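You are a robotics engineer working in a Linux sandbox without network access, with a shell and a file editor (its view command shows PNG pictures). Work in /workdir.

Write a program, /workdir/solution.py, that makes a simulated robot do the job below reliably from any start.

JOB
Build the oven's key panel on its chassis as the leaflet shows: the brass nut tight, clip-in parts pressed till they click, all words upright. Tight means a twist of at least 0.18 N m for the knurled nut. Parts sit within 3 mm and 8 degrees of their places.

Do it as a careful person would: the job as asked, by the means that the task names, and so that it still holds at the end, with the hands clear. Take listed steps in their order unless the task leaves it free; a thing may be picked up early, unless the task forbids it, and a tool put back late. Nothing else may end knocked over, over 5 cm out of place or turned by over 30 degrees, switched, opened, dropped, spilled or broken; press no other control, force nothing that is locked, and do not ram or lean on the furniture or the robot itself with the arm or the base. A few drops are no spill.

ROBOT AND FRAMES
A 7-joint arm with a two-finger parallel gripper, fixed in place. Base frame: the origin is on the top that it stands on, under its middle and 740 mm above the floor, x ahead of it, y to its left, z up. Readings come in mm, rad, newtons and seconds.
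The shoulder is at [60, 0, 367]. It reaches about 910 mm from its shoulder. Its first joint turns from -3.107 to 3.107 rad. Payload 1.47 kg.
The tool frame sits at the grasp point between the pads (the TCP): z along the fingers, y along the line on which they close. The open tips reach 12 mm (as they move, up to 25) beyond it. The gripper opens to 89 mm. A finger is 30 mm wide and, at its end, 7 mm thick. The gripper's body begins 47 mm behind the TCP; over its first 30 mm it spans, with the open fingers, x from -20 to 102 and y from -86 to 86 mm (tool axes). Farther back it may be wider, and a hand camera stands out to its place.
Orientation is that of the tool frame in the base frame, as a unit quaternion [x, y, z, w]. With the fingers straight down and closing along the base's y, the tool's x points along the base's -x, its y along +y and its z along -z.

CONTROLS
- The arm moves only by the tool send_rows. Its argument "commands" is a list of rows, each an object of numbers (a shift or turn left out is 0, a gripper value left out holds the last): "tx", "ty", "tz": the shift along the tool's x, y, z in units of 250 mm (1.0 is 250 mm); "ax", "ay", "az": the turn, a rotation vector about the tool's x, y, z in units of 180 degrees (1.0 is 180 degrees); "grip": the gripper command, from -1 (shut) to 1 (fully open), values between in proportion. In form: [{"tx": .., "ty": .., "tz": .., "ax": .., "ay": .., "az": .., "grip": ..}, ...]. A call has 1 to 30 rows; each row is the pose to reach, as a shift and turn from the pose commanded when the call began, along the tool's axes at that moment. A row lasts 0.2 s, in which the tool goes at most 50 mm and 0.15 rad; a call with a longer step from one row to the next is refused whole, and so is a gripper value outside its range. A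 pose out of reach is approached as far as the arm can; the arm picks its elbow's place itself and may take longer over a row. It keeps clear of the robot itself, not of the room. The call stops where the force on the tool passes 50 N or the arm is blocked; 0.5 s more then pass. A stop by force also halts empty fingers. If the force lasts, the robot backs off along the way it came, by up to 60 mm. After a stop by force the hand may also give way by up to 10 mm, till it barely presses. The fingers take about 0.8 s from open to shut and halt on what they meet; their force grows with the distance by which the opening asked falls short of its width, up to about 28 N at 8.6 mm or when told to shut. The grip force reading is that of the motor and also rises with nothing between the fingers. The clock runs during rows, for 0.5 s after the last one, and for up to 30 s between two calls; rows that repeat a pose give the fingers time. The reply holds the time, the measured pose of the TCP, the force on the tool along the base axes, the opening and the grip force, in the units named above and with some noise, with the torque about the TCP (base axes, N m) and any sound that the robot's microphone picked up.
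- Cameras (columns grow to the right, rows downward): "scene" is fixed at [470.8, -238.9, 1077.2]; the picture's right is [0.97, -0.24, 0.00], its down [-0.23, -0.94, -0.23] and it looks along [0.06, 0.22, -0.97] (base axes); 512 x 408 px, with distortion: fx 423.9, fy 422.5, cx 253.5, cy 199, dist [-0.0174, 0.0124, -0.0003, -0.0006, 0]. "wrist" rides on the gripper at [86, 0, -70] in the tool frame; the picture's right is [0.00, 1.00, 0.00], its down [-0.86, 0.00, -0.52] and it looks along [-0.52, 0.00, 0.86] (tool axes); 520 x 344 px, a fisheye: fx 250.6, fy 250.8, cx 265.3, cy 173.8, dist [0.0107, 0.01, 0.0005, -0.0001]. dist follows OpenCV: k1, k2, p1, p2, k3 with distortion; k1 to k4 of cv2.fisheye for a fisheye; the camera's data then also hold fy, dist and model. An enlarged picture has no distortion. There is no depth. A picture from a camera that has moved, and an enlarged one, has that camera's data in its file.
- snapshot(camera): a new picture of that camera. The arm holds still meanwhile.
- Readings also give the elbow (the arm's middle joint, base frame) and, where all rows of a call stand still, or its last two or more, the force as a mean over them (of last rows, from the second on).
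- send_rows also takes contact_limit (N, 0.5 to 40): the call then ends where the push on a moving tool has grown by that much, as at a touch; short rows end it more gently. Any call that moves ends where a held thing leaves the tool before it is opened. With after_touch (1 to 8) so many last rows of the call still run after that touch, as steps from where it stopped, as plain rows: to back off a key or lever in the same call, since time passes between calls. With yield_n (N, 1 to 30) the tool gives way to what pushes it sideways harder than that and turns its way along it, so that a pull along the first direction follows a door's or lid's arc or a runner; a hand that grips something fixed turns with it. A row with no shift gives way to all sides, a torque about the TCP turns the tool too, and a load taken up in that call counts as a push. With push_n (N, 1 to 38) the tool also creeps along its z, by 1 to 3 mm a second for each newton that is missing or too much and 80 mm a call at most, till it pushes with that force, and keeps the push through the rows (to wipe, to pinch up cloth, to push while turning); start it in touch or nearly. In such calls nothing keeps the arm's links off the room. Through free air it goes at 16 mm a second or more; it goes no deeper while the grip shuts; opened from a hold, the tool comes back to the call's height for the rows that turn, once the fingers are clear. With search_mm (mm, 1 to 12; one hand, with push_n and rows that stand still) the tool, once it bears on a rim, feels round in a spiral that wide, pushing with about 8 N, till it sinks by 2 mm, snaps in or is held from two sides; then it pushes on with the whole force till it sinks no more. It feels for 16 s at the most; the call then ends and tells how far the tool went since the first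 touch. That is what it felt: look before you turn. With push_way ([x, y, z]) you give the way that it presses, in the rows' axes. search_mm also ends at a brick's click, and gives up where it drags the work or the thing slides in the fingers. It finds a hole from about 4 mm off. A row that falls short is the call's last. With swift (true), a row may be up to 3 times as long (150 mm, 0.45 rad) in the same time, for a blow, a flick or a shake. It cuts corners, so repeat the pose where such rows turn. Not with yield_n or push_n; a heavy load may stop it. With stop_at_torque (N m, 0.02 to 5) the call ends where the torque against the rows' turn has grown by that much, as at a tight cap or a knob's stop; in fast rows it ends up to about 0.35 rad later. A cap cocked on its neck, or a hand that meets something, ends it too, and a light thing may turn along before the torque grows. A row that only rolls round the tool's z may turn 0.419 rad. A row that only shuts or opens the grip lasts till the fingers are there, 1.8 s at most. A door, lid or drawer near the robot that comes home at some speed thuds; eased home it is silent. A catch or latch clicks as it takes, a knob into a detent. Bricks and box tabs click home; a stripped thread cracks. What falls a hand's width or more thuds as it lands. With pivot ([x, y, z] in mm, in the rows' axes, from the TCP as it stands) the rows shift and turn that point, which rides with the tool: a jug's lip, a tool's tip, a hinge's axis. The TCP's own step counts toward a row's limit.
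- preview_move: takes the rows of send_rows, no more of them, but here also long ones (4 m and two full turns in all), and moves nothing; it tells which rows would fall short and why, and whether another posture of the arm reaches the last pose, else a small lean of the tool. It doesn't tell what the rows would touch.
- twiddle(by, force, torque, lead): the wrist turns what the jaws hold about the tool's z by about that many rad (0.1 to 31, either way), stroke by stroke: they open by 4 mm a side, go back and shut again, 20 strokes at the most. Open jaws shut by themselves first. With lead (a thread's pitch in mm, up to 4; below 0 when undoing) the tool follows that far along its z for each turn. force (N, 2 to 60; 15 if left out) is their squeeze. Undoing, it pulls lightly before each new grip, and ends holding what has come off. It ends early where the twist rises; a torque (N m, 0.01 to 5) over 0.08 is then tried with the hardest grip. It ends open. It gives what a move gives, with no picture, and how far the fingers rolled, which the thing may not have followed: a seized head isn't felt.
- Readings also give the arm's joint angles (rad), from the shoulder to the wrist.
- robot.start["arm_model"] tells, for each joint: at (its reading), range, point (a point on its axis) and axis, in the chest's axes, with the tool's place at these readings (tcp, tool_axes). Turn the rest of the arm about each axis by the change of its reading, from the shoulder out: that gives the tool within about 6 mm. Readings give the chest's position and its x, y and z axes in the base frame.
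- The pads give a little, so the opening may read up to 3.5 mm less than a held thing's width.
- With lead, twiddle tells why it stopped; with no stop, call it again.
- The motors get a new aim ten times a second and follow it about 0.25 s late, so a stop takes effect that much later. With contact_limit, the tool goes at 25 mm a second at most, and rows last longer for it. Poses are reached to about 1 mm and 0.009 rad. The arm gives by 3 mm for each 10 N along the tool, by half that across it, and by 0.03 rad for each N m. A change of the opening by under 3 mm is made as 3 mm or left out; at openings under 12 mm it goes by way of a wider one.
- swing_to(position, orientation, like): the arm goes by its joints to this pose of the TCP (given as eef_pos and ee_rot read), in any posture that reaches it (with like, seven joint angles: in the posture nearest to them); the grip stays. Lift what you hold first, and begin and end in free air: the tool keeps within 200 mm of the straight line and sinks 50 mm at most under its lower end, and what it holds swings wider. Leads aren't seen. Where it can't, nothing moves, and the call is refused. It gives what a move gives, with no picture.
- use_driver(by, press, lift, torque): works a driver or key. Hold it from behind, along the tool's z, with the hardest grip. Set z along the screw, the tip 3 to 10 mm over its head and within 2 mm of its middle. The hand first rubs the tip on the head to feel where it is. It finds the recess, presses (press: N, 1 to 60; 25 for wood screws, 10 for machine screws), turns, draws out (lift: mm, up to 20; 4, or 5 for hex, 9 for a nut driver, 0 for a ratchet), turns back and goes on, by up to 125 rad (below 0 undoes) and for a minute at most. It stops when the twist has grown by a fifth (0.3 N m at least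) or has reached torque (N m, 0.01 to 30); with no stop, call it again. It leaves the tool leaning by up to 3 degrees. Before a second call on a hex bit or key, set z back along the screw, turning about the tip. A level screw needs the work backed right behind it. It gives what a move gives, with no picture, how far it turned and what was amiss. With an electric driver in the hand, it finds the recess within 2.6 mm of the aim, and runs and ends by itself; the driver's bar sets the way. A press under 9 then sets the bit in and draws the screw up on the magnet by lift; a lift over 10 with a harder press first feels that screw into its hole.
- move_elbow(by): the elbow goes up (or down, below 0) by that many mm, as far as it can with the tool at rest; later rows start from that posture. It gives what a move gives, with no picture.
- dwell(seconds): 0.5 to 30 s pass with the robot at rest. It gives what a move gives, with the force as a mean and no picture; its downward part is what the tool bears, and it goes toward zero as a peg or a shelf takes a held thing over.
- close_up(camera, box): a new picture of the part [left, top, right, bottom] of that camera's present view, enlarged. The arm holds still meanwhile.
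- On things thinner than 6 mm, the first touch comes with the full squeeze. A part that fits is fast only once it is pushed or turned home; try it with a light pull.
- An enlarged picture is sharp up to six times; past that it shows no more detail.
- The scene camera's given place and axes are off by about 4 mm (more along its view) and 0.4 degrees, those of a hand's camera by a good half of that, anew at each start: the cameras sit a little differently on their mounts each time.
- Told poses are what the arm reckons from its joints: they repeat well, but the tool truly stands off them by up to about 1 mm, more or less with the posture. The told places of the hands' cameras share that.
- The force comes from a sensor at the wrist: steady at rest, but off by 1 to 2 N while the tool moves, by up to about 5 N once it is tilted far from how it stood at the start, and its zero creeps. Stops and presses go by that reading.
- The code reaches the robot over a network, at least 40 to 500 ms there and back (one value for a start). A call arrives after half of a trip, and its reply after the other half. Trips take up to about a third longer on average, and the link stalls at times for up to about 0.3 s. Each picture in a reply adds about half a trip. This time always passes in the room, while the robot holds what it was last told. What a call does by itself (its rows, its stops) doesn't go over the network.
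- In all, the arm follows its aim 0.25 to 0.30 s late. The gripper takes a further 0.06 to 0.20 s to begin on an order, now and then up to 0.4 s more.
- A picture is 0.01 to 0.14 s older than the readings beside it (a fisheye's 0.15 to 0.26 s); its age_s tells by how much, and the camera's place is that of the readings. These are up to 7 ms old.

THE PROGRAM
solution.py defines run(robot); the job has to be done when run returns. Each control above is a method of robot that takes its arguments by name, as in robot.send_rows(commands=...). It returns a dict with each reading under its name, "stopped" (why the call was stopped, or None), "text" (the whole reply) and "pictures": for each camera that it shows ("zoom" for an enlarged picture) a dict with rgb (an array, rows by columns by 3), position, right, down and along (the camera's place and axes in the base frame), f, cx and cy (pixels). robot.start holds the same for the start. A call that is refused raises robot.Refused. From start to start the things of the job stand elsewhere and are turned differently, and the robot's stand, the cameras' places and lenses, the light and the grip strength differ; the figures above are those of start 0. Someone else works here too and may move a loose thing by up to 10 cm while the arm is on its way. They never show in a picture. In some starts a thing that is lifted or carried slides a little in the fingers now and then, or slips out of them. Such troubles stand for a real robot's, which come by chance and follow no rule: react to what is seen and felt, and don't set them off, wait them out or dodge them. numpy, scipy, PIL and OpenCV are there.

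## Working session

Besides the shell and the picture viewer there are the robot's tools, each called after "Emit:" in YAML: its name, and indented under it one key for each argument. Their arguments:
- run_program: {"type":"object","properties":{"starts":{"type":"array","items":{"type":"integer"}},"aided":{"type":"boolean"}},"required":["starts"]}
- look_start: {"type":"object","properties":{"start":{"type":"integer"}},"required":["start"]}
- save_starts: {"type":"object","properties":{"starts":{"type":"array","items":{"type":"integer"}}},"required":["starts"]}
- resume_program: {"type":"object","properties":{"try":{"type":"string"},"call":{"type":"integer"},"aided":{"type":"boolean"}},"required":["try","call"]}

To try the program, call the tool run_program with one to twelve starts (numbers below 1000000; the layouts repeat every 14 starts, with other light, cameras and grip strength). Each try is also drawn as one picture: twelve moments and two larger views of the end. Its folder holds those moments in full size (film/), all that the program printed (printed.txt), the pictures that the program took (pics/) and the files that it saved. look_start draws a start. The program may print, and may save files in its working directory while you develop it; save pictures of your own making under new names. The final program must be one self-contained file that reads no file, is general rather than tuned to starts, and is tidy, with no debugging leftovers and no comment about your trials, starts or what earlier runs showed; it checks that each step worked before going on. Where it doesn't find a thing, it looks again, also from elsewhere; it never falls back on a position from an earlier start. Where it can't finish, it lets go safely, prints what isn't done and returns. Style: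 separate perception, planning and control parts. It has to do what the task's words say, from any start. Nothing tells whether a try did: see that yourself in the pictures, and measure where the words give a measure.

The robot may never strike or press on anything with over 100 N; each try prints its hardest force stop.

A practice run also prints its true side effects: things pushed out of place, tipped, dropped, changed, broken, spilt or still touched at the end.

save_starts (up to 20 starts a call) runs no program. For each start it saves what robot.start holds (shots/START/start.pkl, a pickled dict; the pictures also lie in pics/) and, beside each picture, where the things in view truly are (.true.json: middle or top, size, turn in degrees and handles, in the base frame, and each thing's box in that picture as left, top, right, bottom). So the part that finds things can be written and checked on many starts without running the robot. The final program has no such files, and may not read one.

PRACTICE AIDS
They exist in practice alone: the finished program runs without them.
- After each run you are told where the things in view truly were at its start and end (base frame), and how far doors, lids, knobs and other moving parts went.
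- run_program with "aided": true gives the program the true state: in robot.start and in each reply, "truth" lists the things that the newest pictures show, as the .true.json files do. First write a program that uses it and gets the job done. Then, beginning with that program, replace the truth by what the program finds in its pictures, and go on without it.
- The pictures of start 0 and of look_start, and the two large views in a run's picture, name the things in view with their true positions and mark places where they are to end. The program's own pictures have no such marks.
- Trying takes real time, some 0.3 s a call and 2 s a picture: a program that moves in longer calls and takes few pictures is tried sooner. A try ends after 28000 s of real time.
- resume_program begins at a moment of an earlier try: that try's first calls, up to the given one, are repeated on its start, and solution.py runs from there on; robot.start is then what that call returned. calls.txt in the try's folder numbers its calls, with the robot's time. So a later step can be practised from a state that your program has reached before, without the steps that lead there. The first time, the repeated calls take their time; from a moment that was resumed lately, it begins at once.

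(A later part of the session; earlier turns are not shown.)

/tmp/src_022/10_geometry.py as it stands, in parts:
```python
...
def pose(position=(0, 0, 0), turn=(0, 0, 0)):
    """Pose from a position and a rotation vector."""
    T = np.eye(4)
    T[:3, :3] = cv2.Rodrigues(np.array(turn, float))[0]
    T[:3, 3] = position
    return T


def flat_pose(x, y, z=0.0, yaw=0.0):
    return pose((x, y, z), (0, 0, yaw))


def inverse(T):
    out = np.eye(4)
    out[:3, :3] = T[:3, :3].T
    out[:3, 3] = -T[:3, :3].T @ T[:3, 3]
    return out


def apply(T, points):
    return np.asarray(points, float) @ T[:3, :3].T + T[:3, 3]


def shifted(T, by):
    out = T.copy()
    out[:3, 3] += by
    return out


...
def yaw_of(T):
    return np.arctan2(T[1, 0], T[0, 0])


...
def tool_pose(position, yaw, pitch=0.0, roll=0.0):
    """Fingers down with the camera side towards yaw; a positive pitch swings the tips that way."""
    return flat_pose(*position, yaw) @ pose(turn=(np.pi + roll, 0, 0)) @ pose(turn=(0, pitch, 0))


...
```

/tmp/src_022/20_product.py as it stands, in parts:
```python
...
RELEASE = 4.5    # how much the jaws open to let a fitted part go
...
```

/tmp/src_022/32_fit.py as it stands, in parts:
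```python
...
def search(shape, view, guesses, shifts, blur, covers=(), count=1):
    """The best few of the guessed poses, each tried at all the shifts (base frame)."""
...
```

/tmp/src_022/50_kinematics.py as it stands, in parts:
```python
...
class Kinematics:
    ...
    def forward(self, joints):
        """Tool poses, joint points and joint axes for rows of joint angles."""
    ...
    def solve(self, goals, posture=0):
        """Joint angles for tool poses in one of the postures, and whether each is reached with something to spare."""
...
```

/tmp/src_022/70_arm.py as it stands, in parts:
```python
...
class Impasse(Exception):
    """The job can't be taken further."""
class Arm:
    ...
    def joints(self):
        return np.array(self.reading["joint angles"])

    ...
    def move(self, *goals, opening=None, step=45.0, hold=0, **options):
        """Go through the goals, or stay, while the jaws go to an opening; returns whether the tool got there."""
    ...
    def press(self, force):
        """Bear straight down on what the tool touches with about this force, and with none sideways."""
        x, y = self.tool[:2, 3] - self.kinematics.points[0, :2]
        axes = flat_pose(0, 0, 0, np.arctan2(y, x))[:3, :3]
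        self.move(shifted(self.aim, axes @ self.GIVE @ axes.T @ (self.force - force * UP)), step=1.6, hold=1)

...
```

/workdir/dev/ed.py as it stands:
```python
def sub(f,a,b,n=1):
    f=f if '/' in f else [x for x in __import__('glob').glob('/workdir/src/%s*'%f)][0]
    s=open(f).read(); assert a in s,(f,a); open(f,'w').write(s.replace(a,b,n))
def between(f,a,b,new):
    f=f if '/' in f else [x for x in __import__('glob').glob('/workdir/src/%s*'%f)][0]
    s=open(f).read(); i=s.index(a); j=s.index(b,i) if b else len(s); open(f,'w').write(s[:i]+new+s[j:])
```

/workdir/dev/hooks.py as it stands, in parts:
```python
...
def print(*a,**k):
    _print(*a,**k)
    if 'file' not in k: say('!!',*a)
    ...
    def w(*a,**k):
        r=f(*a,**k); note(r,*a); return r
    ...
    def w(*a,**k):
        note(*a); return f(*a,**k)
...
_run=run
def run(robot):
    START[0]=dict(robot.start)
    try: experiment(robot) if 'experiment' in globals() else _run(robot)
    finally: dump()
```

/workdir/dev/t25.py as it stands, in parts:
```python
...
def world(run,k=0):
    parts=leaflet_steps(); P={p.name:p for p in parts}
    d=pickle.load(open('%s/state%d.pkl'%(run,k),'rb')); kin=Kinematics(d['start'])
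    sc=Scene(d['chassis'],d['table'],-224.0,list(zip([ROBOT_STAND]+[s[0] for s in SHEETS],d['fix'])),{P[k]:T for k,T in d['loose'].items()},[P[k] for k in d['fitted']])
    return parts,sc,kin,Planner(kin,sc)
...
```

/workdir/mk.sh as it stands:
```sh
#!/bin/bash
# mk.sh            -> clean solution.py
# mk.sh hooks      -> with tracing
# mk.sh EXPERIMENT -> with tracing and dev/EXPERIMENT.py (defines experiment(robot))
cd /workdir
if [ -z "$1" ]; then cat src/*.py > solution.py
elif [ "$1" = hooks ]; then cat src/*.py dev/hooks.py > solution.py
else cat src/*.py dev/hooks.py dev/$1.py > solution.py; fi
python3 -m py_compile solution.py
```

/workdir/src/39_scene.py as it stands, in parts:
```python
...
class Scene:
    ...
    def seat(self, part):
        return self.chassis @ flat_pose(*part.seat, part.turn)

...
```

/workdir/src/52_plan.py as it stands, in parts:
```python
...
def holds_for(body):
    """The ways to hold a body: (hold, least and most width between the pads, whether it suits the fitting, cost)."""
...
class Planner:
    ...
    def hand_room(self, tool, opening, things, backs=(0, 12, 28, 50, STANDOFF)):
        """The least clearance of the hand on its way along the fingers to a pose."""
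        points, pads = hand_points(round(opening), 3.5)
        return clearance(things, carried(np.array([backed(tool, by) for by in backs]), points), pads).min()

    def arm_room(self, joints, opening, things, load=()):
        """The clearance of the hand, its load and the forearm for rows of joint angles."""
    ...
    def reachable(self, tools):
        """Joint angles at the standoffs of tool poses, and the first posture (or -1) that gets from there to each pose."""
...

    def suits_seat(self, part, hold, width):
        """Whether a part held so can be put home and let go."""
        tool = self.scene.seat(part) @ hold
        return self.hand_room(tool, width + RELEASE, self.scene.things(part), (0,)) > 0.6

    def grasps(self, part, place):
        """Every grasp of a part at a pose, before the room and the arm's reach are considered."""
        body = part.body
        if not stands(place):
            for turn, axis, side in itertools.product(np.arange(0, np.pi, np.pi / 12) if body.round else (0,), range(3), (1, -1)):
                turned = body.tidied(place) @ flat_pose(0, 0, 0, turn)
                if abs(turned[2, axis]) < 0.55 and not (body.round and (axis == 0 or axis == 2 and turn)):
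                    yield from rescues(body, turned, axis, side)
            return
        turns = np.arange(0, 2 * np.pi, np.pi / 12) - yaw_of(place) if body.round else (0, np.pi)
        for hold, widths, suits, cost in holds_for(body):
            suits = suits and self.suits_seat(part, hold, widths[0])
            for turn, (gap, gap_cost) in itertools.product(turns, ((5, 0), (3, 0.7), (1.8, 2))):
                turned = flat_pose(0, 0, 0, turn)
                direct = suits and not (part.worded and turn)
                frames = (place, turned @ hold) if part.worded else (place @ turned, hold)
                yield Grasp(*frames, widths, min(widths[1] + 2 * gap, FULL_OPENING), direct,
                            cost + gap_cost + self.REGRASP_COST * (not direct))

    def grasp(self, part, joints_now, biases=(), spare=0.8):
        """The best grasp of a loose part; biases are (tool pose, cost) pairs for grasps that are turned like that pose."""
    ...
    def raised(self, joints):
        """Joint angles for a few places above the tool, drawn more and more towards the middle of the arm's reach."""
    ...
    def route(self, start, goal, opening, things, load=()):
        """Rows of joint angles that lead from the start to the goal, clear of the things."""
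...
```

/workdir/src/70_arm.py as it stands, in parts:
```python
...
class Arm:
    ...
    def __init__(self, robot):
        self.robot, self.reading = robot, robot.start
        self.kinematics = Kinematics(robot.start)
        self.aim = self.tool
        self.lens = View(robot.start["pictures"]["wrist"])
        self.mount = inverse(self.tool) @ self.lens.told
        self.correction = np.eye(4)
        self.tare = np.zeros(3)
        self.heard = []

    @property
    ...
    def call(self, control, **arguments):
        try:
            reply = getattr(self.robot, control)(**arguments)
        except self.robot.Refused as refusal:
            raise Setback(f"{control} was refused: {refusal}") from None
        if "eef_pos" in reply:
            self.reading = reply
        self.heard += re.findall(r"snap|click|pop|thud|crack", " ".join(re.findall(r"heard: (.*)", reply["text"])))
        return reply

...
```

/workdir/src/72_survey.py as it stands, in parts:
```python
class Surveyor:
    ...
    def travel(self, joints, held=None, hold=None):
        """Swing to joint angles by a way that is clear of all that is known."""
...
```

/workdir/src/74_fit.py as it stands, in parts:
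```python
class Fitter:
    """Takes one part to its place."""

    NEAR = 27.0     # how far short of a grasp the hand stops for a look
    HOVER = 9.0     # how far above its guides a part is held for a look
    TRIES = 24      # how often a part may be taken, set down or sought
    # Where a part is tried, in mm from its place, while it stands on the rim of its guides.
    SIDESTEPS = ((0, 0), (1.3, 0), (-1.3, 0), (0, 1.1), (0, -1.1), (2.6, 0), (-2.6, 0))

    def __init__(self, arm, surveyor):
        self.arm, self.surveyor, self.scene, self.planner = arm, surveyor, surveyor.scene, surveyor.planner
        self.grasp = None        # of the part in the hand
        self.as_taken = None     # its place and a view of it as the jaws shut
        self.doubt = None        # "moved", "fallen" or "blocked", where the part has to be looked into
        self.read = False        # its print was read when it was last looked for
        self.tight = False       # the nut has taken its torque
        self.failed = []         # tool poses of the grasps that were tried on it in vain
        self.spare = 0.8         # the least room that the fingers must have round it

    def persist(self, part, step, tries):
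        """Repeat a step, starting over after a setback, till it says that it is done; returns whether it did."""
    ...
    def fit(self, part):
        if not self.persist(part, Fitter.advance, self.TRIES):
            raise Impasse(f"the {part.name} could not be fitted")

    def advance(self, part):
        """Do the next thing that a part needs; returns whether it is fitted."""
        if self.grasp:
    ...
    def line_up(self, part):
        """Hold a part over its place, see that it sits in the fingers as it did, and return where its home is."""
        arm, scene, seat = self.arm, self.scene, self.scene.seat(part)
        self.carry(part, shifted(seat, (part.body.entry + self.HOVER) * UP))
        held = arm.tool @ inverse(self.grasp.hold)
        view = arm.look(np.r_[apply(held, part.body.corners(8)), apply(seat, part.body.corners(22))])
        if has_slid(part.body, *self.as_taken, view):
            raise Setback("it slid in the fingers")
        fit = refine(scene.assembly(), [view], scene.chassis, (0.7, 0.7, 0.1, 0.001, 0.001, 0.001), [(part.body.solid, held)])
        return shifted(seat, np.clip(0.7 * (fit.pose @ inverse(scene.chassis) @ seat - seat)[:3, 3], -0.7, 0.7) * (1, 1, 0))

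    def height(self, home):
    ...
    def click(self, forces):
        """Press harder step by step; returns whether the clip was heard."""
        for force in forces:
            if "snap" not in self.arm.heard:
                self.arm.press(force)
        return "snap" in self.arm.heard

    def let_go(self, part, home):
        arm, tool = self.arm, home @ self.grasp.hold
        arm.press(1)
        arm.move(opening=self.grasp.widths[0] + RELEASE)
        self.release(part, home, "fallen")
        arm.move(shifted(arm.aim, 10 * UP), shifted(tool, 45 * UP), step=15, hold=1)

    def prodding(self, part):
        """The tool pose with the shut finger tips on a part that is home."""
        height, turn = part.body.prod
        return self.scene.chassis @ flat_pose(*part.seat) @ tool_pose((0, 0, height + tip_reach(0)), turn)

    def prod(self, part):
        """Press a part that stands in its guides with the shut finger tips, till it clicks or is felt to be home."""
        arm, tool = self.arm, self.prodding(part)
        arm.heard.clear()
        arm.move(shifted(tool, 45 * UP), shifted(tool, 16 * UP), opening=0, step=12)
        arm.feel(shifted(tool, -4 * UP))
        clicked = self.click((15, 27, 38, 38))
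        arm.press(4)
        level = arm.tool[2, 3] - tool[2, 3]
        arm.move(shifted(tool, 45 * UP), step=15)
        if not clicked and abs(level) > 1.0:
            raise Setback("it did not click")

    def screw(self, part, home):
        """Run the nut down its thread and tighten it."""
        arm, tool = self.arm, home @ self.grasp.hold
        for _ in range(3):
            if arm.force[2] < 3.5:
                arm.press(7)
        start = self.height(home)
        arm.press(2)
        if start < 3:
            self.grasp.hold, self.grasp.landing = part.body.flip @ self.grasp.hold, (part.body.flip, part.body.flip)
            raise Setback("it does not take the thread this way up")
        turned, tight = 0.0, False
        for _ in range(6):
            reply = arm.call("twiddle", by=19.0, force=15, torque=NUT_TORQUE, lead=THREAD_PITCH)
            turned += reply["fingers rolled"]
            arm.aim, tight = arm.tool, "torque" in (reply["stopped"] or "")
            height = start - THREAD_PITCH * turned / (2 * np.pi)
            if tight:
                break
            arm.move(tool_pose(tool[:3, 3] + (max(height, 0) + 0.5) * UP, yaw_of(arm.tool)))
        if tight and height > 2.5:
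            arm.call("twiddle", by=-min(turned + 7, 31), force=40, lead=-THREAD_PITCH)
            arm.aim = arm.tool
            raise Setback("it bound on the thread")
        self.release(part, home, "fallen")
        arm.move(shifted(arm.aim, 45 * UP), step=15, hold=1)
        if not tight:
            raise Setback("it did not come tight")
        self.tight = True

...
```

```bash
cd /workdir && cat > /tmp/e1.py <<'EOF'
exec(open('dev/ed.py').read())
between('52','    def suits_seat','    def grasps','''    def suits_seat(self, part, hold, width):
        """Whether a part held so can be put home and let go, even if the hand is a little off along the part."""
        tool, things = self.scene.seat(part) @ hold, self.scene.things(part)
        return all(self.hand_room(tool @ pose((off, 0, 0)), opening, things, (0,)) > 0.6
                   for off in (-2, 2) for opening in (width, width + RELEASE))

''')
sub('70','''        self.heard = []
''','''        self.heard = []         # sounds since this was last cleared
        self.popped = False     # a clip was heard to come open
''')
sub('70','''        self.heard += re.findall(r"snap|click|pop|thud|crack", " ".join(re.findall(r"heard: (.*)", reply["text"])))
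''','''        self.heard += re.findall(r"\\w+", " ".join(re.findall(r"heard: (.*)", reply["text"])))
        self.popped |= bool(re.search(r"heard: .*pop", reply["text"]))
''')
sub('74','''            raise Impasse(f"the {part.name} could not be fitted")
''','''            raise Impasse(f"the {part.name} could not be fitted")
        if not self.persist(part, Fitter.secure, 4):
            raise Impasse(f"a clip at the {part.name} does not hold")
''')
sub('74','''        return shifted(seat, np.clip(0.7 * (fit.pose @ inverse(scene.chassis) @ seat - seat)[:3, 3], -0.7, 0.7) * (1, 1, 0))
''','''        offset = (inverse(seat) @ fit.pose @ inverse(scene.chassis) @ seat)[:3, 3]
        return seat @ pose(np.clip(offset * self.TRUST, -1.0, 1.0))
''')
sub('74','''    TRIES = 24 ''','''    TRUST = (0.3, 1.0, 0.0)    # in that look: little along the camera's slant, fully across it
    TRIES = 24 ''')
sub('74','''        arm.press(1)
        arm.move(opening=self.grasp.widths[0] + RELEASE)''','''        arm.press(2)
        arm.move(opening=self.grasp.widths[0] + RELEASE)''')
sub('74','''        clicked = self.click((15, 27, 38, 38))
''','''        arm.press(15)
        clicked = self.click((27, 38, 38))
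''')
sub('74','''

def run(robot):''','''
    def secure(self, part):
        """Where a clip came open, press the part and those round it home again; returns whether all stayed shut."""
        if self.arm.popped:
            near = [other for other in self.scene.fitted if other.joint == "clip"
                    and np.linalg.norm(np.subtract(other.seat, part.seat)) < 45
                    and self.planner.hand_room(self.prodding(other), 0, self.scene.things(other), (0,)) > 0]
            for other in near:
                self.surveyor.travel(self.planner.reachable([self.prodding(other)])[0][0])
                self.prod(other)
            self.arm.popped = False
        return True


def run(robot):''')
EOF
python3 /tmp/e1.py; cat dev/t25.py; cat dev/t33.py; cat dev/e13.py
```

```text
exec(open('/workdir/dev/lib.py').read())
import time
def world(run,k=0):
    parts=leaflet_steps(); P={p.name:p for p in parts}
    d=pickle.load(open('%s/state%d.pkl'%(run,k),'rb')); kin=Kinematics(d['start'])
    sc=Scene(d['chassis'],d['table'],-224.0,list(zip([ROBOT_STAND]+[s[0] for s in SHEETS],d['fix'])),{P[k]:T for k,T in d['loose'].items()},[P[k] for k in d['fitted']])
    return parts,sc,kin,Planner(kin,sc)
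def do_carry(pl,part,g,goal,msg):
    t=time.time(); start=shifted(g.place,15*UP); j=pl.kinematics.follow((start@g.hold)[None],g.joints[None])[0][0]
    path=pl.carry(part,g,j,start,goal)
    if path is None:
        msg.append('second'); start=backed(start@g.hold,75)@inverse(g.hold); j=pl.kinematics.follow((start@g.hold)[None],g.joints[None])[0][0]
        path=pl.carry(part,g,j,start,goal)
    if path is None: msg.append('NO PATH %.1fs'%(time.time()-t)); return pl.reachable([goal@g.hold])[0][0]
    A=pl.kinematics.trace(path,j)
    msg.append('%d rows %.0fmm top %.0f q2 %.1f q4 %.1f %.1fs'%(len(path),np.linalg.norm(np.diff(path[:,:2,3],axis=0),axis=1).sum(),(path@inverse(g.hold))[:,2,3].max(),A[-1,2],A[-1,4],time.time()-t))
    return A[-1]
def job(pl,part,j,msg):
    sc=pl.scene
    for _ in range(5):
        t=time.time(); g=pl.grasp(part,j)
        if g is None: msg.append('NO GRASP'); return j
        msg.append('| %s c%.1f p%.0f %.1fs'%('D' if g.direct else 'I',g.cost,np.degrees(np.arcsin(g.tool[2,0])),time.time()-t)); sc.loose.pop(part)
        if g.direct: return do_carry(pl,part,g,shifted(sc.seat(part),(part.body.entry+9)*UP),msg)
        t=time.time(); spot=next(pl.rest_spots(part,g,g.place[:3,3]*(1,1,0)),None)
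        if spot is None: msg.append('NO SPOT'); return j
        msg.append('spot %.1fs p%.0f'%(time.time()-t,np.degrees(np.arcsin((g.landing[0]@g.hold)[2,0]))))
        j=do_carry(pl,part,g,shifted(spot@g.landing[0],30*UP),msg); sc.loose[part]=spot@g.landing[1]
    msg.append('LOOP'); return j
if __name__=='__main__':
  for run in sorted(glob.glob('/workdir/runs/'+sys.argv[1])):
    parts,sc,kin,pl=world(run); j=kin.solve(tool_pose((500,0,250),0))[0][0]; print(run[-7:])
    for part in parts:
        if part not in sc.loose: continue
        msg=[]; at=sc.loose[part][:2,3].round(); j=job(pl,part,j,msg); sc.loose.pop(part,None); sc.fitted.append(part)
        s=' '.join(msg)
        if len(sys.argv)>2 or 'NO' in s or 'LOOP' in s or 'second' in s: print('  ',part.name,at,s,flush=True)
exec(open('/workdir/dev/t25.py').read().split("if __name__")[0])
np.set_printoptions(precision=1,suppress=True,linewidth=200)
def scene_at(run,i):
    parts,sc,kin,pl=world('/workdir/runs/'+run); P={p.name:p for p in parts}
    e=pickle.load(open(f'/workdir/runs/{run}/log.pkl','rb'))[i]
    sc.loose={P[k]:T for k,T in e['loose'].items()}; sc.fitted=[P[k] for k in e['fitted']]; part=P[e['hunt']['part']]; sc.loose[part]=e['hunt']['pose']
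    return part,sc,kin,pl
if __name__=='__main__':
  for run,i in (('022_start50',28),('022_start45',50)):
    part,sc,kin,pl=scene_at(run,i); things=sc.things(part)
    G=list(pl.grasps(part,sc.loose[part])); print(len(G))
    tips=clearance(things,np.array([apply(g.tool,tip_points(round(g.opening))) for g in G]),0.0,2.0); print('tips ok',(tips>0.8).sum(),tips.max())
    G=[g for g,t in zip(G,tips) if t>0.8]
    if G:
        J,post=pl.reachable([g.tool for g in G]); print('reach',(post>=0).sum())
        r0=np.array([pl.hand_room(g.tool,g.opening,things,(0,)) for g in G]); r=np.array([pl.hand_room(g.tool,g.opening,things) for g in G]); print(np.sort(r0)[-5:],np.sort(r)[-5:])
    print({p.name:apply(inverse(sc.chassis),T[:3,3]) for p,T in sc.loose.items() if np.linalg.norm((T-sc.loose[part])[:2,3])<90})
    n=min((p for p in sc.loose if p is not part),key=lambda p:np.linalg.norm((sc.loose[p]-sc.loose[part])[:2,3])); del sc.loose[n]
    msg=[]; job(pl,part,kin.solve(tool_pose((500,0,250),0))[0][0],msg); print(' '.join(msg))

def experiment(robot):
    arm,sv,P=restore(robot,STATE); f=Fitter(arm,sv); part=sv.wanted[0]
    f.withdraw(part)
    for part in sv.wanted[:COUNT]: f.fit(part)
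    arm.move(shifted(arm.aim,100*UP))
```

```bash
cd /workdir && cat > /tmp/e1.py <<'EOF'
exec(open('dev/ed.py').read())
sub('70','''        self.heard = []         # sounds since this was last cleared
        self.popped = False     # a clip was heard to come open
''','''        self.heard = []    # sounds since this was last cleared
        self.pops = 0      # how often a clip was heard to come open
''')
sub('70','''        self.heard += re.findall(r"\\w+", " ".join(re.findall(r"heard: (.*)", reply["text"])))
        self.popped |= bool(re.search(r"heard: .*pop", reply["text"]))
''','''        sounds = re.findall(r"\\w+", " ".join(re.findall(r"heard: (.*)", reply["text"])))
        self.heard += sounds
        self.pops += sounds.count("pop")
''')
between('74','''    def secure(self''','''

def run(robot)''','''    def secure(self, part):
        """Where a clip came open, press the part and those round it home again; returns whether all is shut."""
        pops = self.arm.pops
        for other in self.scene.fitted * (pops > self.pops):
            tool, near = self.prodding(other), np.linalg.norm(np.subtract(other.seat, part.seat)) < 45
            if near and other.joint == "clip" and self.planner.hand_room(tool, 0, self.scene.things(other), (0,)) > 0:
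                self.surveyor.travel(self.planner.reachable([tool])[0][0])
                self.prod(other)
        self.pops = pops
        return self.arm.pops == pops
''')
sub('74','''        self.spare = 0.8 ''','''        self.pops = arm.pops     # those that have been seen to
        self.spare = 0.8 ''')
sub('74','abs(level) > 1.0','abs(level) > 1.8')
EOF
python3 /tmp/e1.py; ./mk.sh hooks; cat dev/lib.py; export OMP_NUM_THREADS=1; cat > dev/t34.py <<'EOF'
exec(open('/workdir/dev/t25.py').read().split("if __name__")[0])
np.set_printoptions(precision=2,suppress=True,linewidth=200)
parts,sc,kin,pl=world('/workdir/runs/023_start61',0)
for p in parts:
    ok=[(np.round(h[:3,3],1).tolist(),round(c,1)) for h,w,s,c in holds_for(p.body) if s and pl.suits_seat(p,h,w[0])]
    print(p.name,ok); sc.loose.pop(p); sc.fitted.append(p)
EOF
python3 dev/t34.py
```

```text
import glob,pickle,sys
for f in sorted(glob.glob('/workdir/src/*.py')): exec(compile(open(f).read(),f,'exec'))
np.set_printoptions(precision=2,suppress=True,linewidth=170)
sys.path.insert(0,'/workdir')
from mont import mont
def load(run):
    L=pickle.load(open(glob.glob('/workdir/runs/%s*/log.pkl'%run)[0],'rb'))
    for e in L:
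        if 'png' in e['pic']: e['pic']['rgb']=cv2.imdecode(e['pic'].pop('png'),1)
    return L
def draw(view,edges,in_cam,scale=1,trust=None,im=None):
    if im is None: im=cv2.resize(view.rgb[:,:,::-1].astype('u1'),None,fx=scale,fy=scale,interpolation=cv2.INTER_CUBIC)
    m,s,n=view.edge_pixels(edges,in_cam)
    for k,(a,b) in enumerate(zip(m-s*.6,m+s*.6)):
        if np.abs(a).max()>5000: continue
        c=(0,255,0) if edges.outline[k] else (255,255,0)
        if trust is not None and trust[k]<0.3: c=(0,0,255)
        cv2.line(im,tuple(int(x) for x in ((a+.5)*scale-.5)*16),tuple(int(x) for x in ((b+.5)*scale-.5)*16),c,1,cv2.LINE_AA,4)
    return im
def bundle(views,build,x0,sig,incam,rounds=((14,8),(10,4),(6,2),(4,1.2),(3,1.0),(3,1.0)),hide=None):
    """x: dict of params. build(x)->Shape; incam(x,i)->pose of shape in camera i"""
    keys=list(x0); v0=np.array([x0[k] for k in keys],float); v=v0.copy(); sg=np.array([sig.get(k,sig.get('*')) for k in keys])
    D=lambda v: dict(zip(keys,v))
    for reach,spread in rounds:
        x=D(v); sh=build(x); ms=[]
        for i,vw in enumerate(views):
            T=incam(x,i); e=sh.seen_from(inverse(T)[:3,3],cull=False); keep=(e.weight>0)&vw.shows(vw.pixels(apply(T,e.points)))
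            if hide is not None: keep&=~hide(i,apply(T,e.points))
            ms.append((Matches(vw,e.pick(keep),T,reach),keep))
        def miss(x,sh,only=None):
            out=[]
            for i,(m,keep) in enumerate(ms):
                T=incam(x,i)
                out.append(m.misses(T,None if sh is None else sh.seen_from(inverse(T)[:3,3],cull=False).points[keep]))
            return np.concatenate(out)
        r0=miss(x,None); J=np.zeros((len(r0),len(v)))
        for j,k in enumerate(keys):
            d=v.copy(); d[j]+=1e-3; x1=D(d)
            J[:,j]=(miss(x1,build(x1) if not k.startswith('_') else None)-r0)/1e-3
        dv=np.zeros(len(v)); off=np.concatenate([m.offset for m,_ in ms]); st=np.concatenate([m.strength for m,_ in ms]); wt=np.concatenate([m.edges.weight for m,_ in ms])
        for it in range(8):
            gap=off-(r0+J@dv)[:,None]; clear=st**2/(st**2+.15**2); close=1/(1+(gap/spread)**2)**2
            b=np.argmax(np.sqrt(st)*clear*close,1)[:,None]; tk=lambda a:np.take_along_axis(a,b,1)[:,0]
            w=tk(clear*close)*wt/0.5**2
            H=J.T@(J*w[:,None])+np.diag(1/sg**2); dv=np.linalg.solve(H,J.T@(w*(tk(off)-r0))-(v-v0)/sg**2)
        v=v+dv; g=tk(off)-r0-J@dv
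        print('reach',reach,'rms %.2f'%np.sqrt((w*g**2).sum()/w.sum()),'inl %.2f'%((w*.25).sum()/wt.sum()))
    return D(v),dict(zip(keys,np.sqrt(np.diag(np.linalg.inv(H)))))
beeper [([0.0, 0.0, 31.5], 0.0), ([0.0, 0.0, 32.5], 0.4), ([-4.0, 0.0, 31.5], 1.2), ([-4.0, 0.0, 32.5], 1.6), ([4.0, 0.0, 31.5], 1.2), ([4.0, 0.0, 32.5], 1.6)]
switch board [([0.0, 0.0, 25.6], 0.0), ([0.0, 0.0, 26.1], 0.2), ([-4.0, 0.0, 25.6], 1.2), ([-4.0, 0.0, 26.1], 1.4), ([4.0, 0.0, 25.6], 1.2), ([4.0, 0.0, 26.1], 1.4)]
display board [([0.0, 0.0, 27.3], 0.0), ([0.0, 0.0, 27.8], 0.2), ([-4.0, 0.0, 27.3], 1.2), ([-4.0, 0.0, 27.8], 1.4), ([4.0, 0.0, 27.3], 1.2), ([4.0, 0.0, 27.8], 1.4)]
scale ring [([0.0, 0.0, 25.0], 0.0), ([0.0, 0.0, 25.2], 0.1), ([0.0, 0.0, 25.3], 0.1), ([-4.0, 0.0, 25.0], 1.2), ([-4.0, 0.0, 25.2], 1.3), ([-4.0, 0.0, 25.3], 1.3), ([4.0, 0.0, 25.0], 1.2), ([4.0, 0.0, 25.2], 1.3), ([4.0, 0.0, 25.3], 1.3)]
left spring [([0.0, 0.0, 31.9], 0.0), ([0.0, 0.0, 33.4], 0.6), ([-4.0, 0.0, 31.9], 1.2), ([-4.0, 0.0, 33.4], 1.8), ([4.0, 0.0, 31.9], 1.2), ([4.0, 0.0, 33.4], 1.8)]
right spring [([0.0, 0.0, 31.9], 0.0), ([0.0, 0.0, 33.4], 0.6), ([-4.0, 0.0, 31.9], 1.2), ([-4.0, 0.0, 33.4], 1.8), ([4.0, 0.0, 31.9], 1.2), ([4.0, 0.0, 33.4], 1.8)]
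knurled nut [([0.0, 0.0, 26.9], 0.0), ([0.0, 0.0, 28.4], 0.6), ([-4.0, 0.0, 26.9], 1.2), ([-4.0, 0.0, 28.4], 1.8), ([4.0, 0.0, 26.9], 1.2), ([4.0, 0.0, 28.4], 1.8)]
key frame [([0.0, 0.0, 27.2], 0.0), ([0.0, 0.0, 33.7], 2.6), ([-4.0, 0.0, 27.2], 1.2), ([-4.0, 0.0, 33.7], 3.8), ([4.0, 0.0, 27.2], 1.2), ([4.0, 0.0, 33.7], 3.8)]
display cover [([0.0, 0.0, 32.4], 0.0), ([0.0, 0.0, 37.9], 2.2), ([-4.0, 0.0, 32.4], 1.2), ([-4.0, 0.0, 37.9], 3.4), ([4.0, 0.0, 32.4], 1.2), ([4.0, 0.0, 37.9], 3.4)]
blue cap [([0.0, 0.0, 35.0], 0.0), ([0.0, 0.0, 35.5], 0.2), ([-4.0, 0.0, 35.0], 1.2), ([-4.0, 0.0, 35.5], 1.4), ([4.0, 0.0, 35.0], 1.2), ([4.0, 0.0, 35.5], 1.4)]
orange cap [([4.0, 0.0, 35.0], 1.2), ([4.0, 0.0, 35.5], 1.4)]
yellow cap [([4.0, 0.0, 35.0], 1.2), ([4.0, 0.0, 35.5], 1.4)]
white cap [([0.0, 0.0, 35.0], 0.0), ([0.0, 0.0, 35.5], 0.2), ([-4.0, 0.0, 35.0], 1.2), ([-4.0, 0.0, 35.5], 1.4), ([4.0, 0.0, 35.0], 1.2), ([4.0, 0.0, 35.5], 1.4)]
purple cap [([4.0, 0.0, 35.0], 1.2), ([4.0, 0.0, 35.5], 1.4)]
black cap [([4.0, 0.0, 35.0], 1.2), ([4.0, 0.0, 35.5], 1.4)]
START key [([0.0, 0.0, 34.5], 0.0), ([0.0, 0.0, 36.5], 0.8), ([-4.0, 0.0, 34.5], 1.2), ([-4.0, 0.0, 36.5], 2.0), ([4.0, 0.0, 34.5], 1.2), ([4.0, 0.0, 36.5], 2.0)]
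STOP key [([0.0, 0.0, 34.5], 0.0), ([0.0, 0.0, 36.5], 0.8), ([-4.0, 0.0, 34.5], 1.2), ([-4.0, 0.0, 36.5], 2.0), ([4.0, 0.0, 34.5], 1.2), ([4.0, 0.0, 36.5], 2.0)]
OPEN key [([0.0, 0.0, 33.9], 0.0), ([0.0, 0.0, 37.4], 1.4), ([-4.0, 0.0, 33.9], 1.2), ([-4.0, 0.0, 37.4], 2.6), ([4.0, 0.0, 33.9], 1.2), ([4.0, 0.0, 37.4], 2.6)]
timer knob [([0.0, 0.0, 32.3], 0.0), ([0.0, 0.0, 39.8], 3.0), ([-4.0, 0.0, 32.3], 1.2), ([-4.0, 0.0, 39.8], 4.2), ([4.0, 0.0, 32.3], 1.2), ([4.0, 0.0, 39.8], 4.2)]
```

```bash
cd /workdir && export OMP_NUM_THREADS=1; grep -B12 "== state 2 " runs/023_start61/trace.txt | tail -5 | cut -c1-200; cat > dev/t35.py <<'EOF'
exec(open('/workdir/dev/t25.py').read().split("if __name__")[0])
np.set_printoptions(precision=2,suppress=True,linewidth=200)
parts,sc,kin,pl=world('/workdir/runs/023_start61',2)
part=parts[2]; print(sc.loose[part][:3,3],np.degrees(yaw_of(sc.loose[part])),sc.chassis[:3,3],np.degrees(yaw_of(sc.chassis)))
for s,T in sc.fixtures: print(T[:3,3],np.degrees(yaw_of(T)))
print({p.name:T[:2,3].round() for p,T in sc.loose.items() if np.linalg.norm((T-sc.loose[part])[:2,3])<130})
j=kin.solve(tool_pose((449,47.5,125),0))[0][0]
def desc(g):
    t=g.tool; return 'c%.1f D%d open %.0f yaw %.0f pitch %.0f lean %.0f w%s'%(g.cost,g.direct,g.opening,np.degrees(np.arctan2(t[1,0],t[0,0])),np.degrees(np.arcsin(t[2,0])),np.degrees(np.arcsin(t[2,1])),np.round(g.widths))
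for place,j in ((sc.loose[part],j),(flat_pose(187.8,309.4,0,yaw_of(sc.loose[part])),kin.solve(tool_pose((244,238,349),0,.0))[0][0])):
    sc.loose[part]=place; biases=[]
    for k in range(7):
        g=pl.grasp(part,j,biases); t=time.time(); r=pl.route(j,g.joints,g.opening,sc.things()); print(desc(g),g.joints,None if r is None else len(r),'%.1fs'%(time.time()-t), 'room %.1f %.1f'%(pl.hand_room(g.tool,g.opening,sc.things(part)),pl.arm_room(g.joints[None],g.opening,sc.things())[0])); biases.append((g.tool,6.0))
    print()
EOF
python3 dev/t35.py
```

```text
 85 send_rows insert/let_go t=144.8 p=[448.6, 47.6, 94.4] F=[-0.6, 0.0, 0.1] T=[0.01, -0.08, -0.01] o=51.7 g=0 
 86 close_up #23 insert/confirm switch board
  done 0.86 1.00 [0.34 0.17 0.23] [-0.05 -0.13  0.12]
 87 send_rows insert/confirm t=145.8 p=[448.8, 47.4, 124.7] F=[-0.1, 0.1, 0.4] T=[0.01, -0.01, -0.03] o=51.7 g=0 
== state 2 display board call 87
[179.62 238.05  -0.03] -34.2468802140485 [449.42  13.61  24.  ] 0.0045286792617035615
[0. 0. 0.] 0.0
[462.16 241.18  -0.03] 7.924368782112306
[843.93 124.91   1.95] 14.619379271257362
{'display board': array([180., 238.])}
c20.4 D0 open 88 yaw 71 pitch -12 lean 7 w[66. 78.] [ 1.21  0.05  0.    2.75 -0.24  0.56  0.18] None 0.4s room 6.0 9.7
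c22.9 D0 open 61 yaw -4 pitch -12 lean -7 w[28. 51.] [ 1.   -0.08  0.    2.94  0.73  0.37  0.39] 2 0.0s room 8.1 12.0
c23.4 D0 open 60 yaw -64 pitch 55 lean 0 w[28. 50.] [ 2.25  0.89 -0.7   2.04  0.11  1.27  2.54] None 0.6s room 4.1 12.0
c23.8 D0 open 61 yaw 176 pitch 0 lean -7 w[28. 51.] [ 1.14 -0.01  0.    2.83 -0.1   0.43 -1.84] 3 0.5s room 2.9 12.0
c26.4 D0 open 88 yaw 71 pitch -12 lean 7 w[66. 78.] [ 1.21  0.05  0.    2.75 -0.24  0.56  0.18] None 0.4s room 6.0 9.7
c28.9 D0 open 61 yaw -4 pitch -12 lean -7 w[28. 51.] [ 1.   -0.08  0.    2.94  0.73  0.37  0.39] 2 0.0s room 8.1 12.0
c29.4 D0 open 60 yaw -64 pitch 55 lean 0 w[28. 50.] [ 2.25  0.89 -0.7   2.04  0.11  1.27  2.54] None 0.6s room 4.1 12.0

c15.1 D0 open 38 yaw 146 pitch -20 lean 0 w[28 28] [ 1.4   0.2   0.    2.56 -0.58  0.61 -0.63] None 0.4s room 5.0 12.0
c15.9 D0 open 38 yaw -34 pitch 55 lean 0 w[28 28] [ 1.75  0.69  0.    2.06 -0.66  1.25  2.85] 2 0.0s room 5.4 12.0
c15.9 D0 open 47 yaw 161 pitch -20 lean 0 w[28. 37.] [ 1.36  0.15  0.    2.64 -0.76  0.52 -0.74] None 0.4s room 6.6 12.0
c19.0 D0 open 47 yaw -49 pitch 55 lean 0 w[28. 37.] [ 1.65  0.78  0.    1.88 -0.51  1.37  2.86] 2 0.0s room 6.0 12.0
c19.4 D0 open 60 yaw 176 pitch -20 lean 0 w[28. 50.] [ 1.33  0.12  0.    2.71 -0.96  0.42 -0.83] None 0.4s room 8.7 12.0
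c19.9 D0 open 47 yaw -19 pitch 55 lean 0 w[28. 37.] [ 2.57  0.77 -0.7   2.31 -0.34  0.88  2.52] 2 0.0s room 6.0 12.0
c21.1 D0 open 38 yaw 146 pitch -20 lean 0 w[28 28] [ 1.4   0.2   0.    2.56 -0.58  0.61 -0.63] None 0.4s room 5.0 12.0
```

```bash
cd /workdir && export OMP_NUM_THREADS=1; cat > dev/t36.py <<'EOF'
exec(open('/workdir/dev/t25.py').read().split("if __name__")[0])
np.set_printoptions(precision=2,suppress=True,linewidth=200)
parts,sc,kin,pl=world('/workdir/runs/023_start61',2)
part=parts[2]
j=kin.solve(tool_pose((449,47.5,125),0))[0][0]
for place,j in ((sc.loose[part],j),(flat_pose(187.8,309.4,0,yaw_of(sc.loose[part])),kin.solve(tool_pose((244,238,349),0,.0))[0][0])):
    sc.loose[part]=place; g=pl.grasp(part,j); start,goal=j,g.joints; things=sc.things()
    print(start,goal)
    for w in pl.raised(goal): print('  raised',w and (w[0],kin.forward(w[0][None])[0][0][:3,3],pl.arm_room(w[0][None],g.opening,things)))
    middle = list(kin.solve(tool_pose(apply(sc.chassis, (0, -60, 280)), 0.0))[0])
    for bi,between in enumerate(([],middle)):
      for fi,first in enumerate(pl.raised(start)):
        for li,last in enumerate(pl.raised(goal)):
            ends=np.array([start,*first,*between,*last,goal])
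            path = np.concatenate([np.linspace(a, b, int(np.abs(b - a).max() / 0.06) + 2) for a, b in zip(ends, ends[1:])])
            room=pl.arm_room(path,g.opening,things); P=kin.forward(path)[0][:,:3,3]
            print(bi,fi,li,'room %.1f at'%room.min(),P[room.argmin()].round(),'sag %.0f'%(min(P[0,2],P[-1,2],150)-P[:,2].min()), [round(pl.arm_room(path[room.argmin()][None],g.opening,[t])[0]) for t in things[1:4]])
EOF
python3 dev/t36.py
```

```text
[0.12 0.16 0.   2.54 0.   0.44 0.12] [ 1.21  0.05  0.    2.75 -0.24  0.56  0.18]
  raised []
  raised (array([ 1.21, -0.17,  0.02,  2.74, -0.17,  0.79,  0.11]), array([172.57, 252.73, 162.8 ]), array([10.03]))
  raised (array([ 1.19, -0.09,  0.03,  2.55, -0.15,  0.9 ,  0.08]), array([192.88, 298.42, 192.8 ]), array([-10.26]))
  raised (array([ 1.18,  0.01,  0.03,  2.29, -0.14,  1.05,  0.06]), array([217.26, 353.25, 232.8 ]), array([-6.74]))
  raised (array([ 1.19,  0.17,  0.03,  1.82, -0.13,  1.36,  0.01]), array([251.14, 429.46, 322.8 ]), array([12.]))
0 0 0 room -49.3 at [237. 243. 106.] sag 0 [12, -49, 12]
0 0 1 room -30.5 at [219. 248. 158.] sag 0 [12, -31, 12]
0 0 2 room -36.8 at [264. 275. 177.] sag 0 [12, -37, 12]
0 0 3 room -24.6 at [311. 301. 198.] sag 0 [12, -25, 12]
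0 0 4 room -31.1 at [231. 373. 212.] sag 0 [12, -31, 12]
0 1 0 room -45.8 at [222. 248. 113.] sag 0 [12, -46, 12]
0 1 1 room -29.6 at [220. 247. 166.] sag 0 [12, -30, 12]
0 1 2 room -26.5 at [264. 273. 190.] sag 0 [12, -26, 12]
0 1 3 room -23.0 at [204. 315. 168.] sag 0 [12, -23, 12]
0 1 4 room -31.1 at [231. 373. 212.] sag 0 [12, -31, 12]
0 2 0 room -51.2 at [228. 255. 117.] sag 0 [12, -51, 12]
0 2 1 room -32.7 at [225. 254. 171.] sag 0 [12, -33, 12]
0 2 2 room -20.0 at [271. 282. 197.] sag 0 [12, -20, 12]
0 2 3 room -23.0 at [204. 315. 168.] sag 0 [12, -23, 12]
0 2 4 room -31.1 at [231. 373. 212.] sag 0 [12, -31, 12]
0 3 0 room -53.1 at [233. 261. 121.] sag 0 [12, -53, 12]
0 3 1 room -33.5 at [228. 259. 176.] sag 0 [12, -33, 12]
0 3 2 room -18.1 at [213. 298. 196.] sag 0 [12, -18, 12]
0 3 3 room -23.0 at [204. 315. 168.] sag 0 [12, -23, 12]
0 3 4 room -31.1 at [231. 373. 212.] sag 0 [12, -31, 12]
0 4 0 room -51.8 at [238. 265. 131.] sag 0 [12, -52, 12]
0 4 1 room -30.4 at [232. 263. 187.] sag 0 [12, -30, 12]
0 4 2 room -14.0 at [214. 299. 200.] sag 0 [12, -14, 12]
0 4 3 room -23.0 at [204. 315. 168.] sag 0 [12, -23, 12]
0 4 4 room -31.1 at [231. 373. 212.] sag 0 [12, -31, 12]
1 0 0 room -44.5 at [227. 248. 124.] sag 0 [12, -45, 12]
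1 0 1 room -24.2 at [223. 246. 178.] sag 0 [12, -24, 12]
1 0 2 room -15.5 at [212. 294. 197.] sag 0 [12, -16, 12]
1 0 3 room -23.0 at [204. 315. 168.] sag 0 [12, -23, 12]
1 0 4 room -31.1 at [231. 373. 212.] sag 0 [12, -31, 12]
1 1 0 room -44.5 at [227. 248. 124.] sag 0 [12, -45, 12]
1 1 1 room -24.2 at [223. 246. 178.] sag 0 [12, -24, 12]
1 1 2 room -15.5 at [212. 294. 197.] sag 0 [12, -16, 12]
1 1 3 room -23.0 at [204. 315. 168.] sag 0 [12, -23, 12]
1 1 4 room -31.1 at [231. 373. 212.] sag 0 [12, -31, 12]
1 2 0 room -44.5 at [227. 248. 124.] sag 0 [12, -45, 12]
1 2 1 room -24.2 at [223. 246. 178.] sag 0 [12, -24, 12]
1 2 2 room -15.5 at [212. 294. 197.] sag 0 [12, -16, 12]
1 2 3 room -23.0 at [204. 315. 168.] sag 0 [12, -23, 12]
1 2 4 room -31.1 at [231. 373. 212.] sag 0 [12, -31, 12]
1 3 0 room -44.5 at [227. 248. 124.] sag 0 [12, -45, 12]
1 3 1 room -24.2 at [223. 246. 178.] sag 0 [12, -24, 12]
1 3 2 room -15.5 at [212. 294. 197.] sag 0 [12, -16, 12]
1 3 3 room -23.0 at [204. 315. 168.] sag 0 [12, -23, 12]
1 3 4 room -31.1 at [231. 373. 212.] sag 0 [12, -31, 12]
1 4 0 room -44.5 at [227. 248. 124.] sag 0 [12, -45, 12]
1 4 1 room -24.2 at [223. 246. 178.] sag 0 [12, -24, 12]
1 4 2 room -15.5 at [212. 294. 197.] sag 0 [12, -16, 12]
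1 4 3 room -23.0 at [204. 315. 168.] sag 0 [12, -23, 12]
1 4 4 room -31.1 at [231. 373. 212.] sag 0 [12, -31, 12]
[ 0.91 -0.61  0.    2.52  0.    1.23  0.91] [ 1.4   0.2   0.    2.56 -0.58  0.61 -0.63]
  raised []
  raised (array([ 1.38,  0.01,  0.04,  2.56, -0.46,  0.78, -0.76]), array([161.86, 327.06, 160.89]), array([12.]))
  raised (array([ 1.36,  0.08,  0.06,  2.37, -0.42,  0.89, -0.83]), array([176.71, 374.8 , 190.89]), array([9.45]))
  raised (array([ 1.33,  0.17,  0.09,  2.12, -0.39,  1.04, -0.9 ]), array([194.52, 432.1 , 230.89]), array([0.09]))
  raised (array([ 1.29,  0.12,  0.13,  1.92, -0.34,  1.28, -0.99]), array([199.71, 448.82, 320.89]), array([12.]))
0 0 0 room -24.2 at [206. 322. 164.] sag 0 [12, -24, 12]
0 0 1 room -11.7 at [195. 316. 204.] sag 0 [12, -12, 12]
0 0 2 room -11.1 at [201. 355. 223.] sag 0 [12, -11, 12]
0 0 3 room -5.5 at [189. 400. 177.] sag 0 [12, -6, 12]
0 0 4 room -7.0 at [187. 385. 164.] sag 0 [12, -7, 12]
0 1 0 room -31.4 at [212. 330. 175.] sag 0 [12, -31, 12]
0 1 1 room -9.7 at [194. 324. 206.] sag 0 [12, -10, 12]
0 1 2 room -11.7 at [214. 352. 249.] sag 0 [12, -12, 12]
0 1 3 room -5.5 at [189. 400. 177.] sag 0 [12, -6, 12]
0 1 4 room -7.0 at [187. 385. 164.] sag 0 [12, -7, 12]
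0 2 0 room -32.3 at [225. 344. 187.] sag 0 [12, -32, 12]
0 2 1 room -13.4 at [190. 334. 198.] sag 0 [12, -13, 12]
0 2 2 room -14.8 at [212. 368. 241.] sag 0 [12, -15, 12]
0 2 3 room -5.5 at [189. 400. 177.] sag 0 [12, -6, 12]
0 2 4 room -7.0 at [187. 385. 164.] sag 0 [12, -7, 12]
0 3 0 room -42.4 at [251. 368. 218.] sag 0 [12, -42, 12]
0 3 1 room -19.6 at [230. 358. 253.] sag 0 [12, -20, 12]
0 3 2 room -19.2 at [217. 383. 245.] sag 0 [12, -19, 12]
0 3 3 room -5.5 at [189. 400. 177.] sag 0 [12, -6, 12]
0 3 4 room -7.0 at [187. 385. 164.] sag 0 [12, -7, 12]
0 4 0 room -46.6 at [253. 402. 208.] sag 0 [12, -47, 12]
0 4 1 room -23.0 at [221. 381. 238.] sag 0 [12, -23, 12]
0 4 2 room -15.1 at [211. 400. 236.] sag 0 [12, -15, 12]
0 4 3 room -5.5 at [189. 400. 177.] sag 0 [12, -6, 12]
0 4 4 room -7.0 at [187. 385. 164.] sag 0 [12, -7, 12]
1 0 0 room -52.2 at [242. 309. 130.] sag 0 [12, -52, 12]
1 0 1 room -26.9 at [220. 312. 176.] sag 0 [12, -27, 12]
1 0 2 room -33.4 at [259. 340. 209.] sag 0 [12, -33, 12]
1 0 3 room -30.1 at [283. 382. 244.] sag 0 [12, -30, 12]
1 0 4 room -7.0 at [187. 385. 164.] sag 0 [12, -7, 12]
1 1 0 room -52.2 at [242. 309. 130.] sag 0 [12, -52, 12]
1 1 1 room -26.9 at [220. 312. 176.] sag 0 [12, -27, 12]
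1 1 2 room -33.4 at [259. 340. 209.] sag 0 [12, -33, 12]
1 1 3 room -30.1 at [283. 382. 244.] sag 0 [12, -30, 12]
1 1 4 room -7.0 at [187. 385. 164.] sag 0 [12, -7, 12]
1 2 0 room -52.2 at [242. 309. 130.] sag 0 [12, -52, 12]
1 2 1 room -26.9 at [220. 312. 176.] sag 0 [12, -27, 12]
1 2 2 room -33.4 at [259. 340. 209.] sag 0 [12, -33, 12]
1 2 3 room -30.1 at [283. 382. 244.] sag 0 [12, -30, 12]
1 2 4 room -7.0 at [187. 385. 164.] sag 0 [12, -7, 12]
1 3 0 room -52.2 at [242. 309. 130.] sag 0 [12, -52, 12]
1 3 1 room -26.9 at [220. 312. 176.] sag 0 [12, -27, 12]
1 3 2 room -33.4 at [259. 340. 209.] sag 0 [12, -33, 12]
1 3 3 room -30.1 at [283. 382. 244.] sag 0 [12, -30, 12]
1 3 4 room -7.0 at [187. 385. 164.] sag 0 [12, -7, 12]
1 4 0 room -52.2 at [242. 309. 130.] sag 0 [12, -52, 12]
1 4 1 room -26.9 at [220. 312. 176.] sag 0 [12, -27, 12]
1 4 2 room -33.4 at [259. 340. 209.] sag 0 [12, -33, 12]
1 4 3 room -30.1 at [283. 382. 244.] sag 0 [12, -30, 12]
1 4 4 room -7.0 at [187. 385. 164.] sag 0 [12, -7, 12]
```

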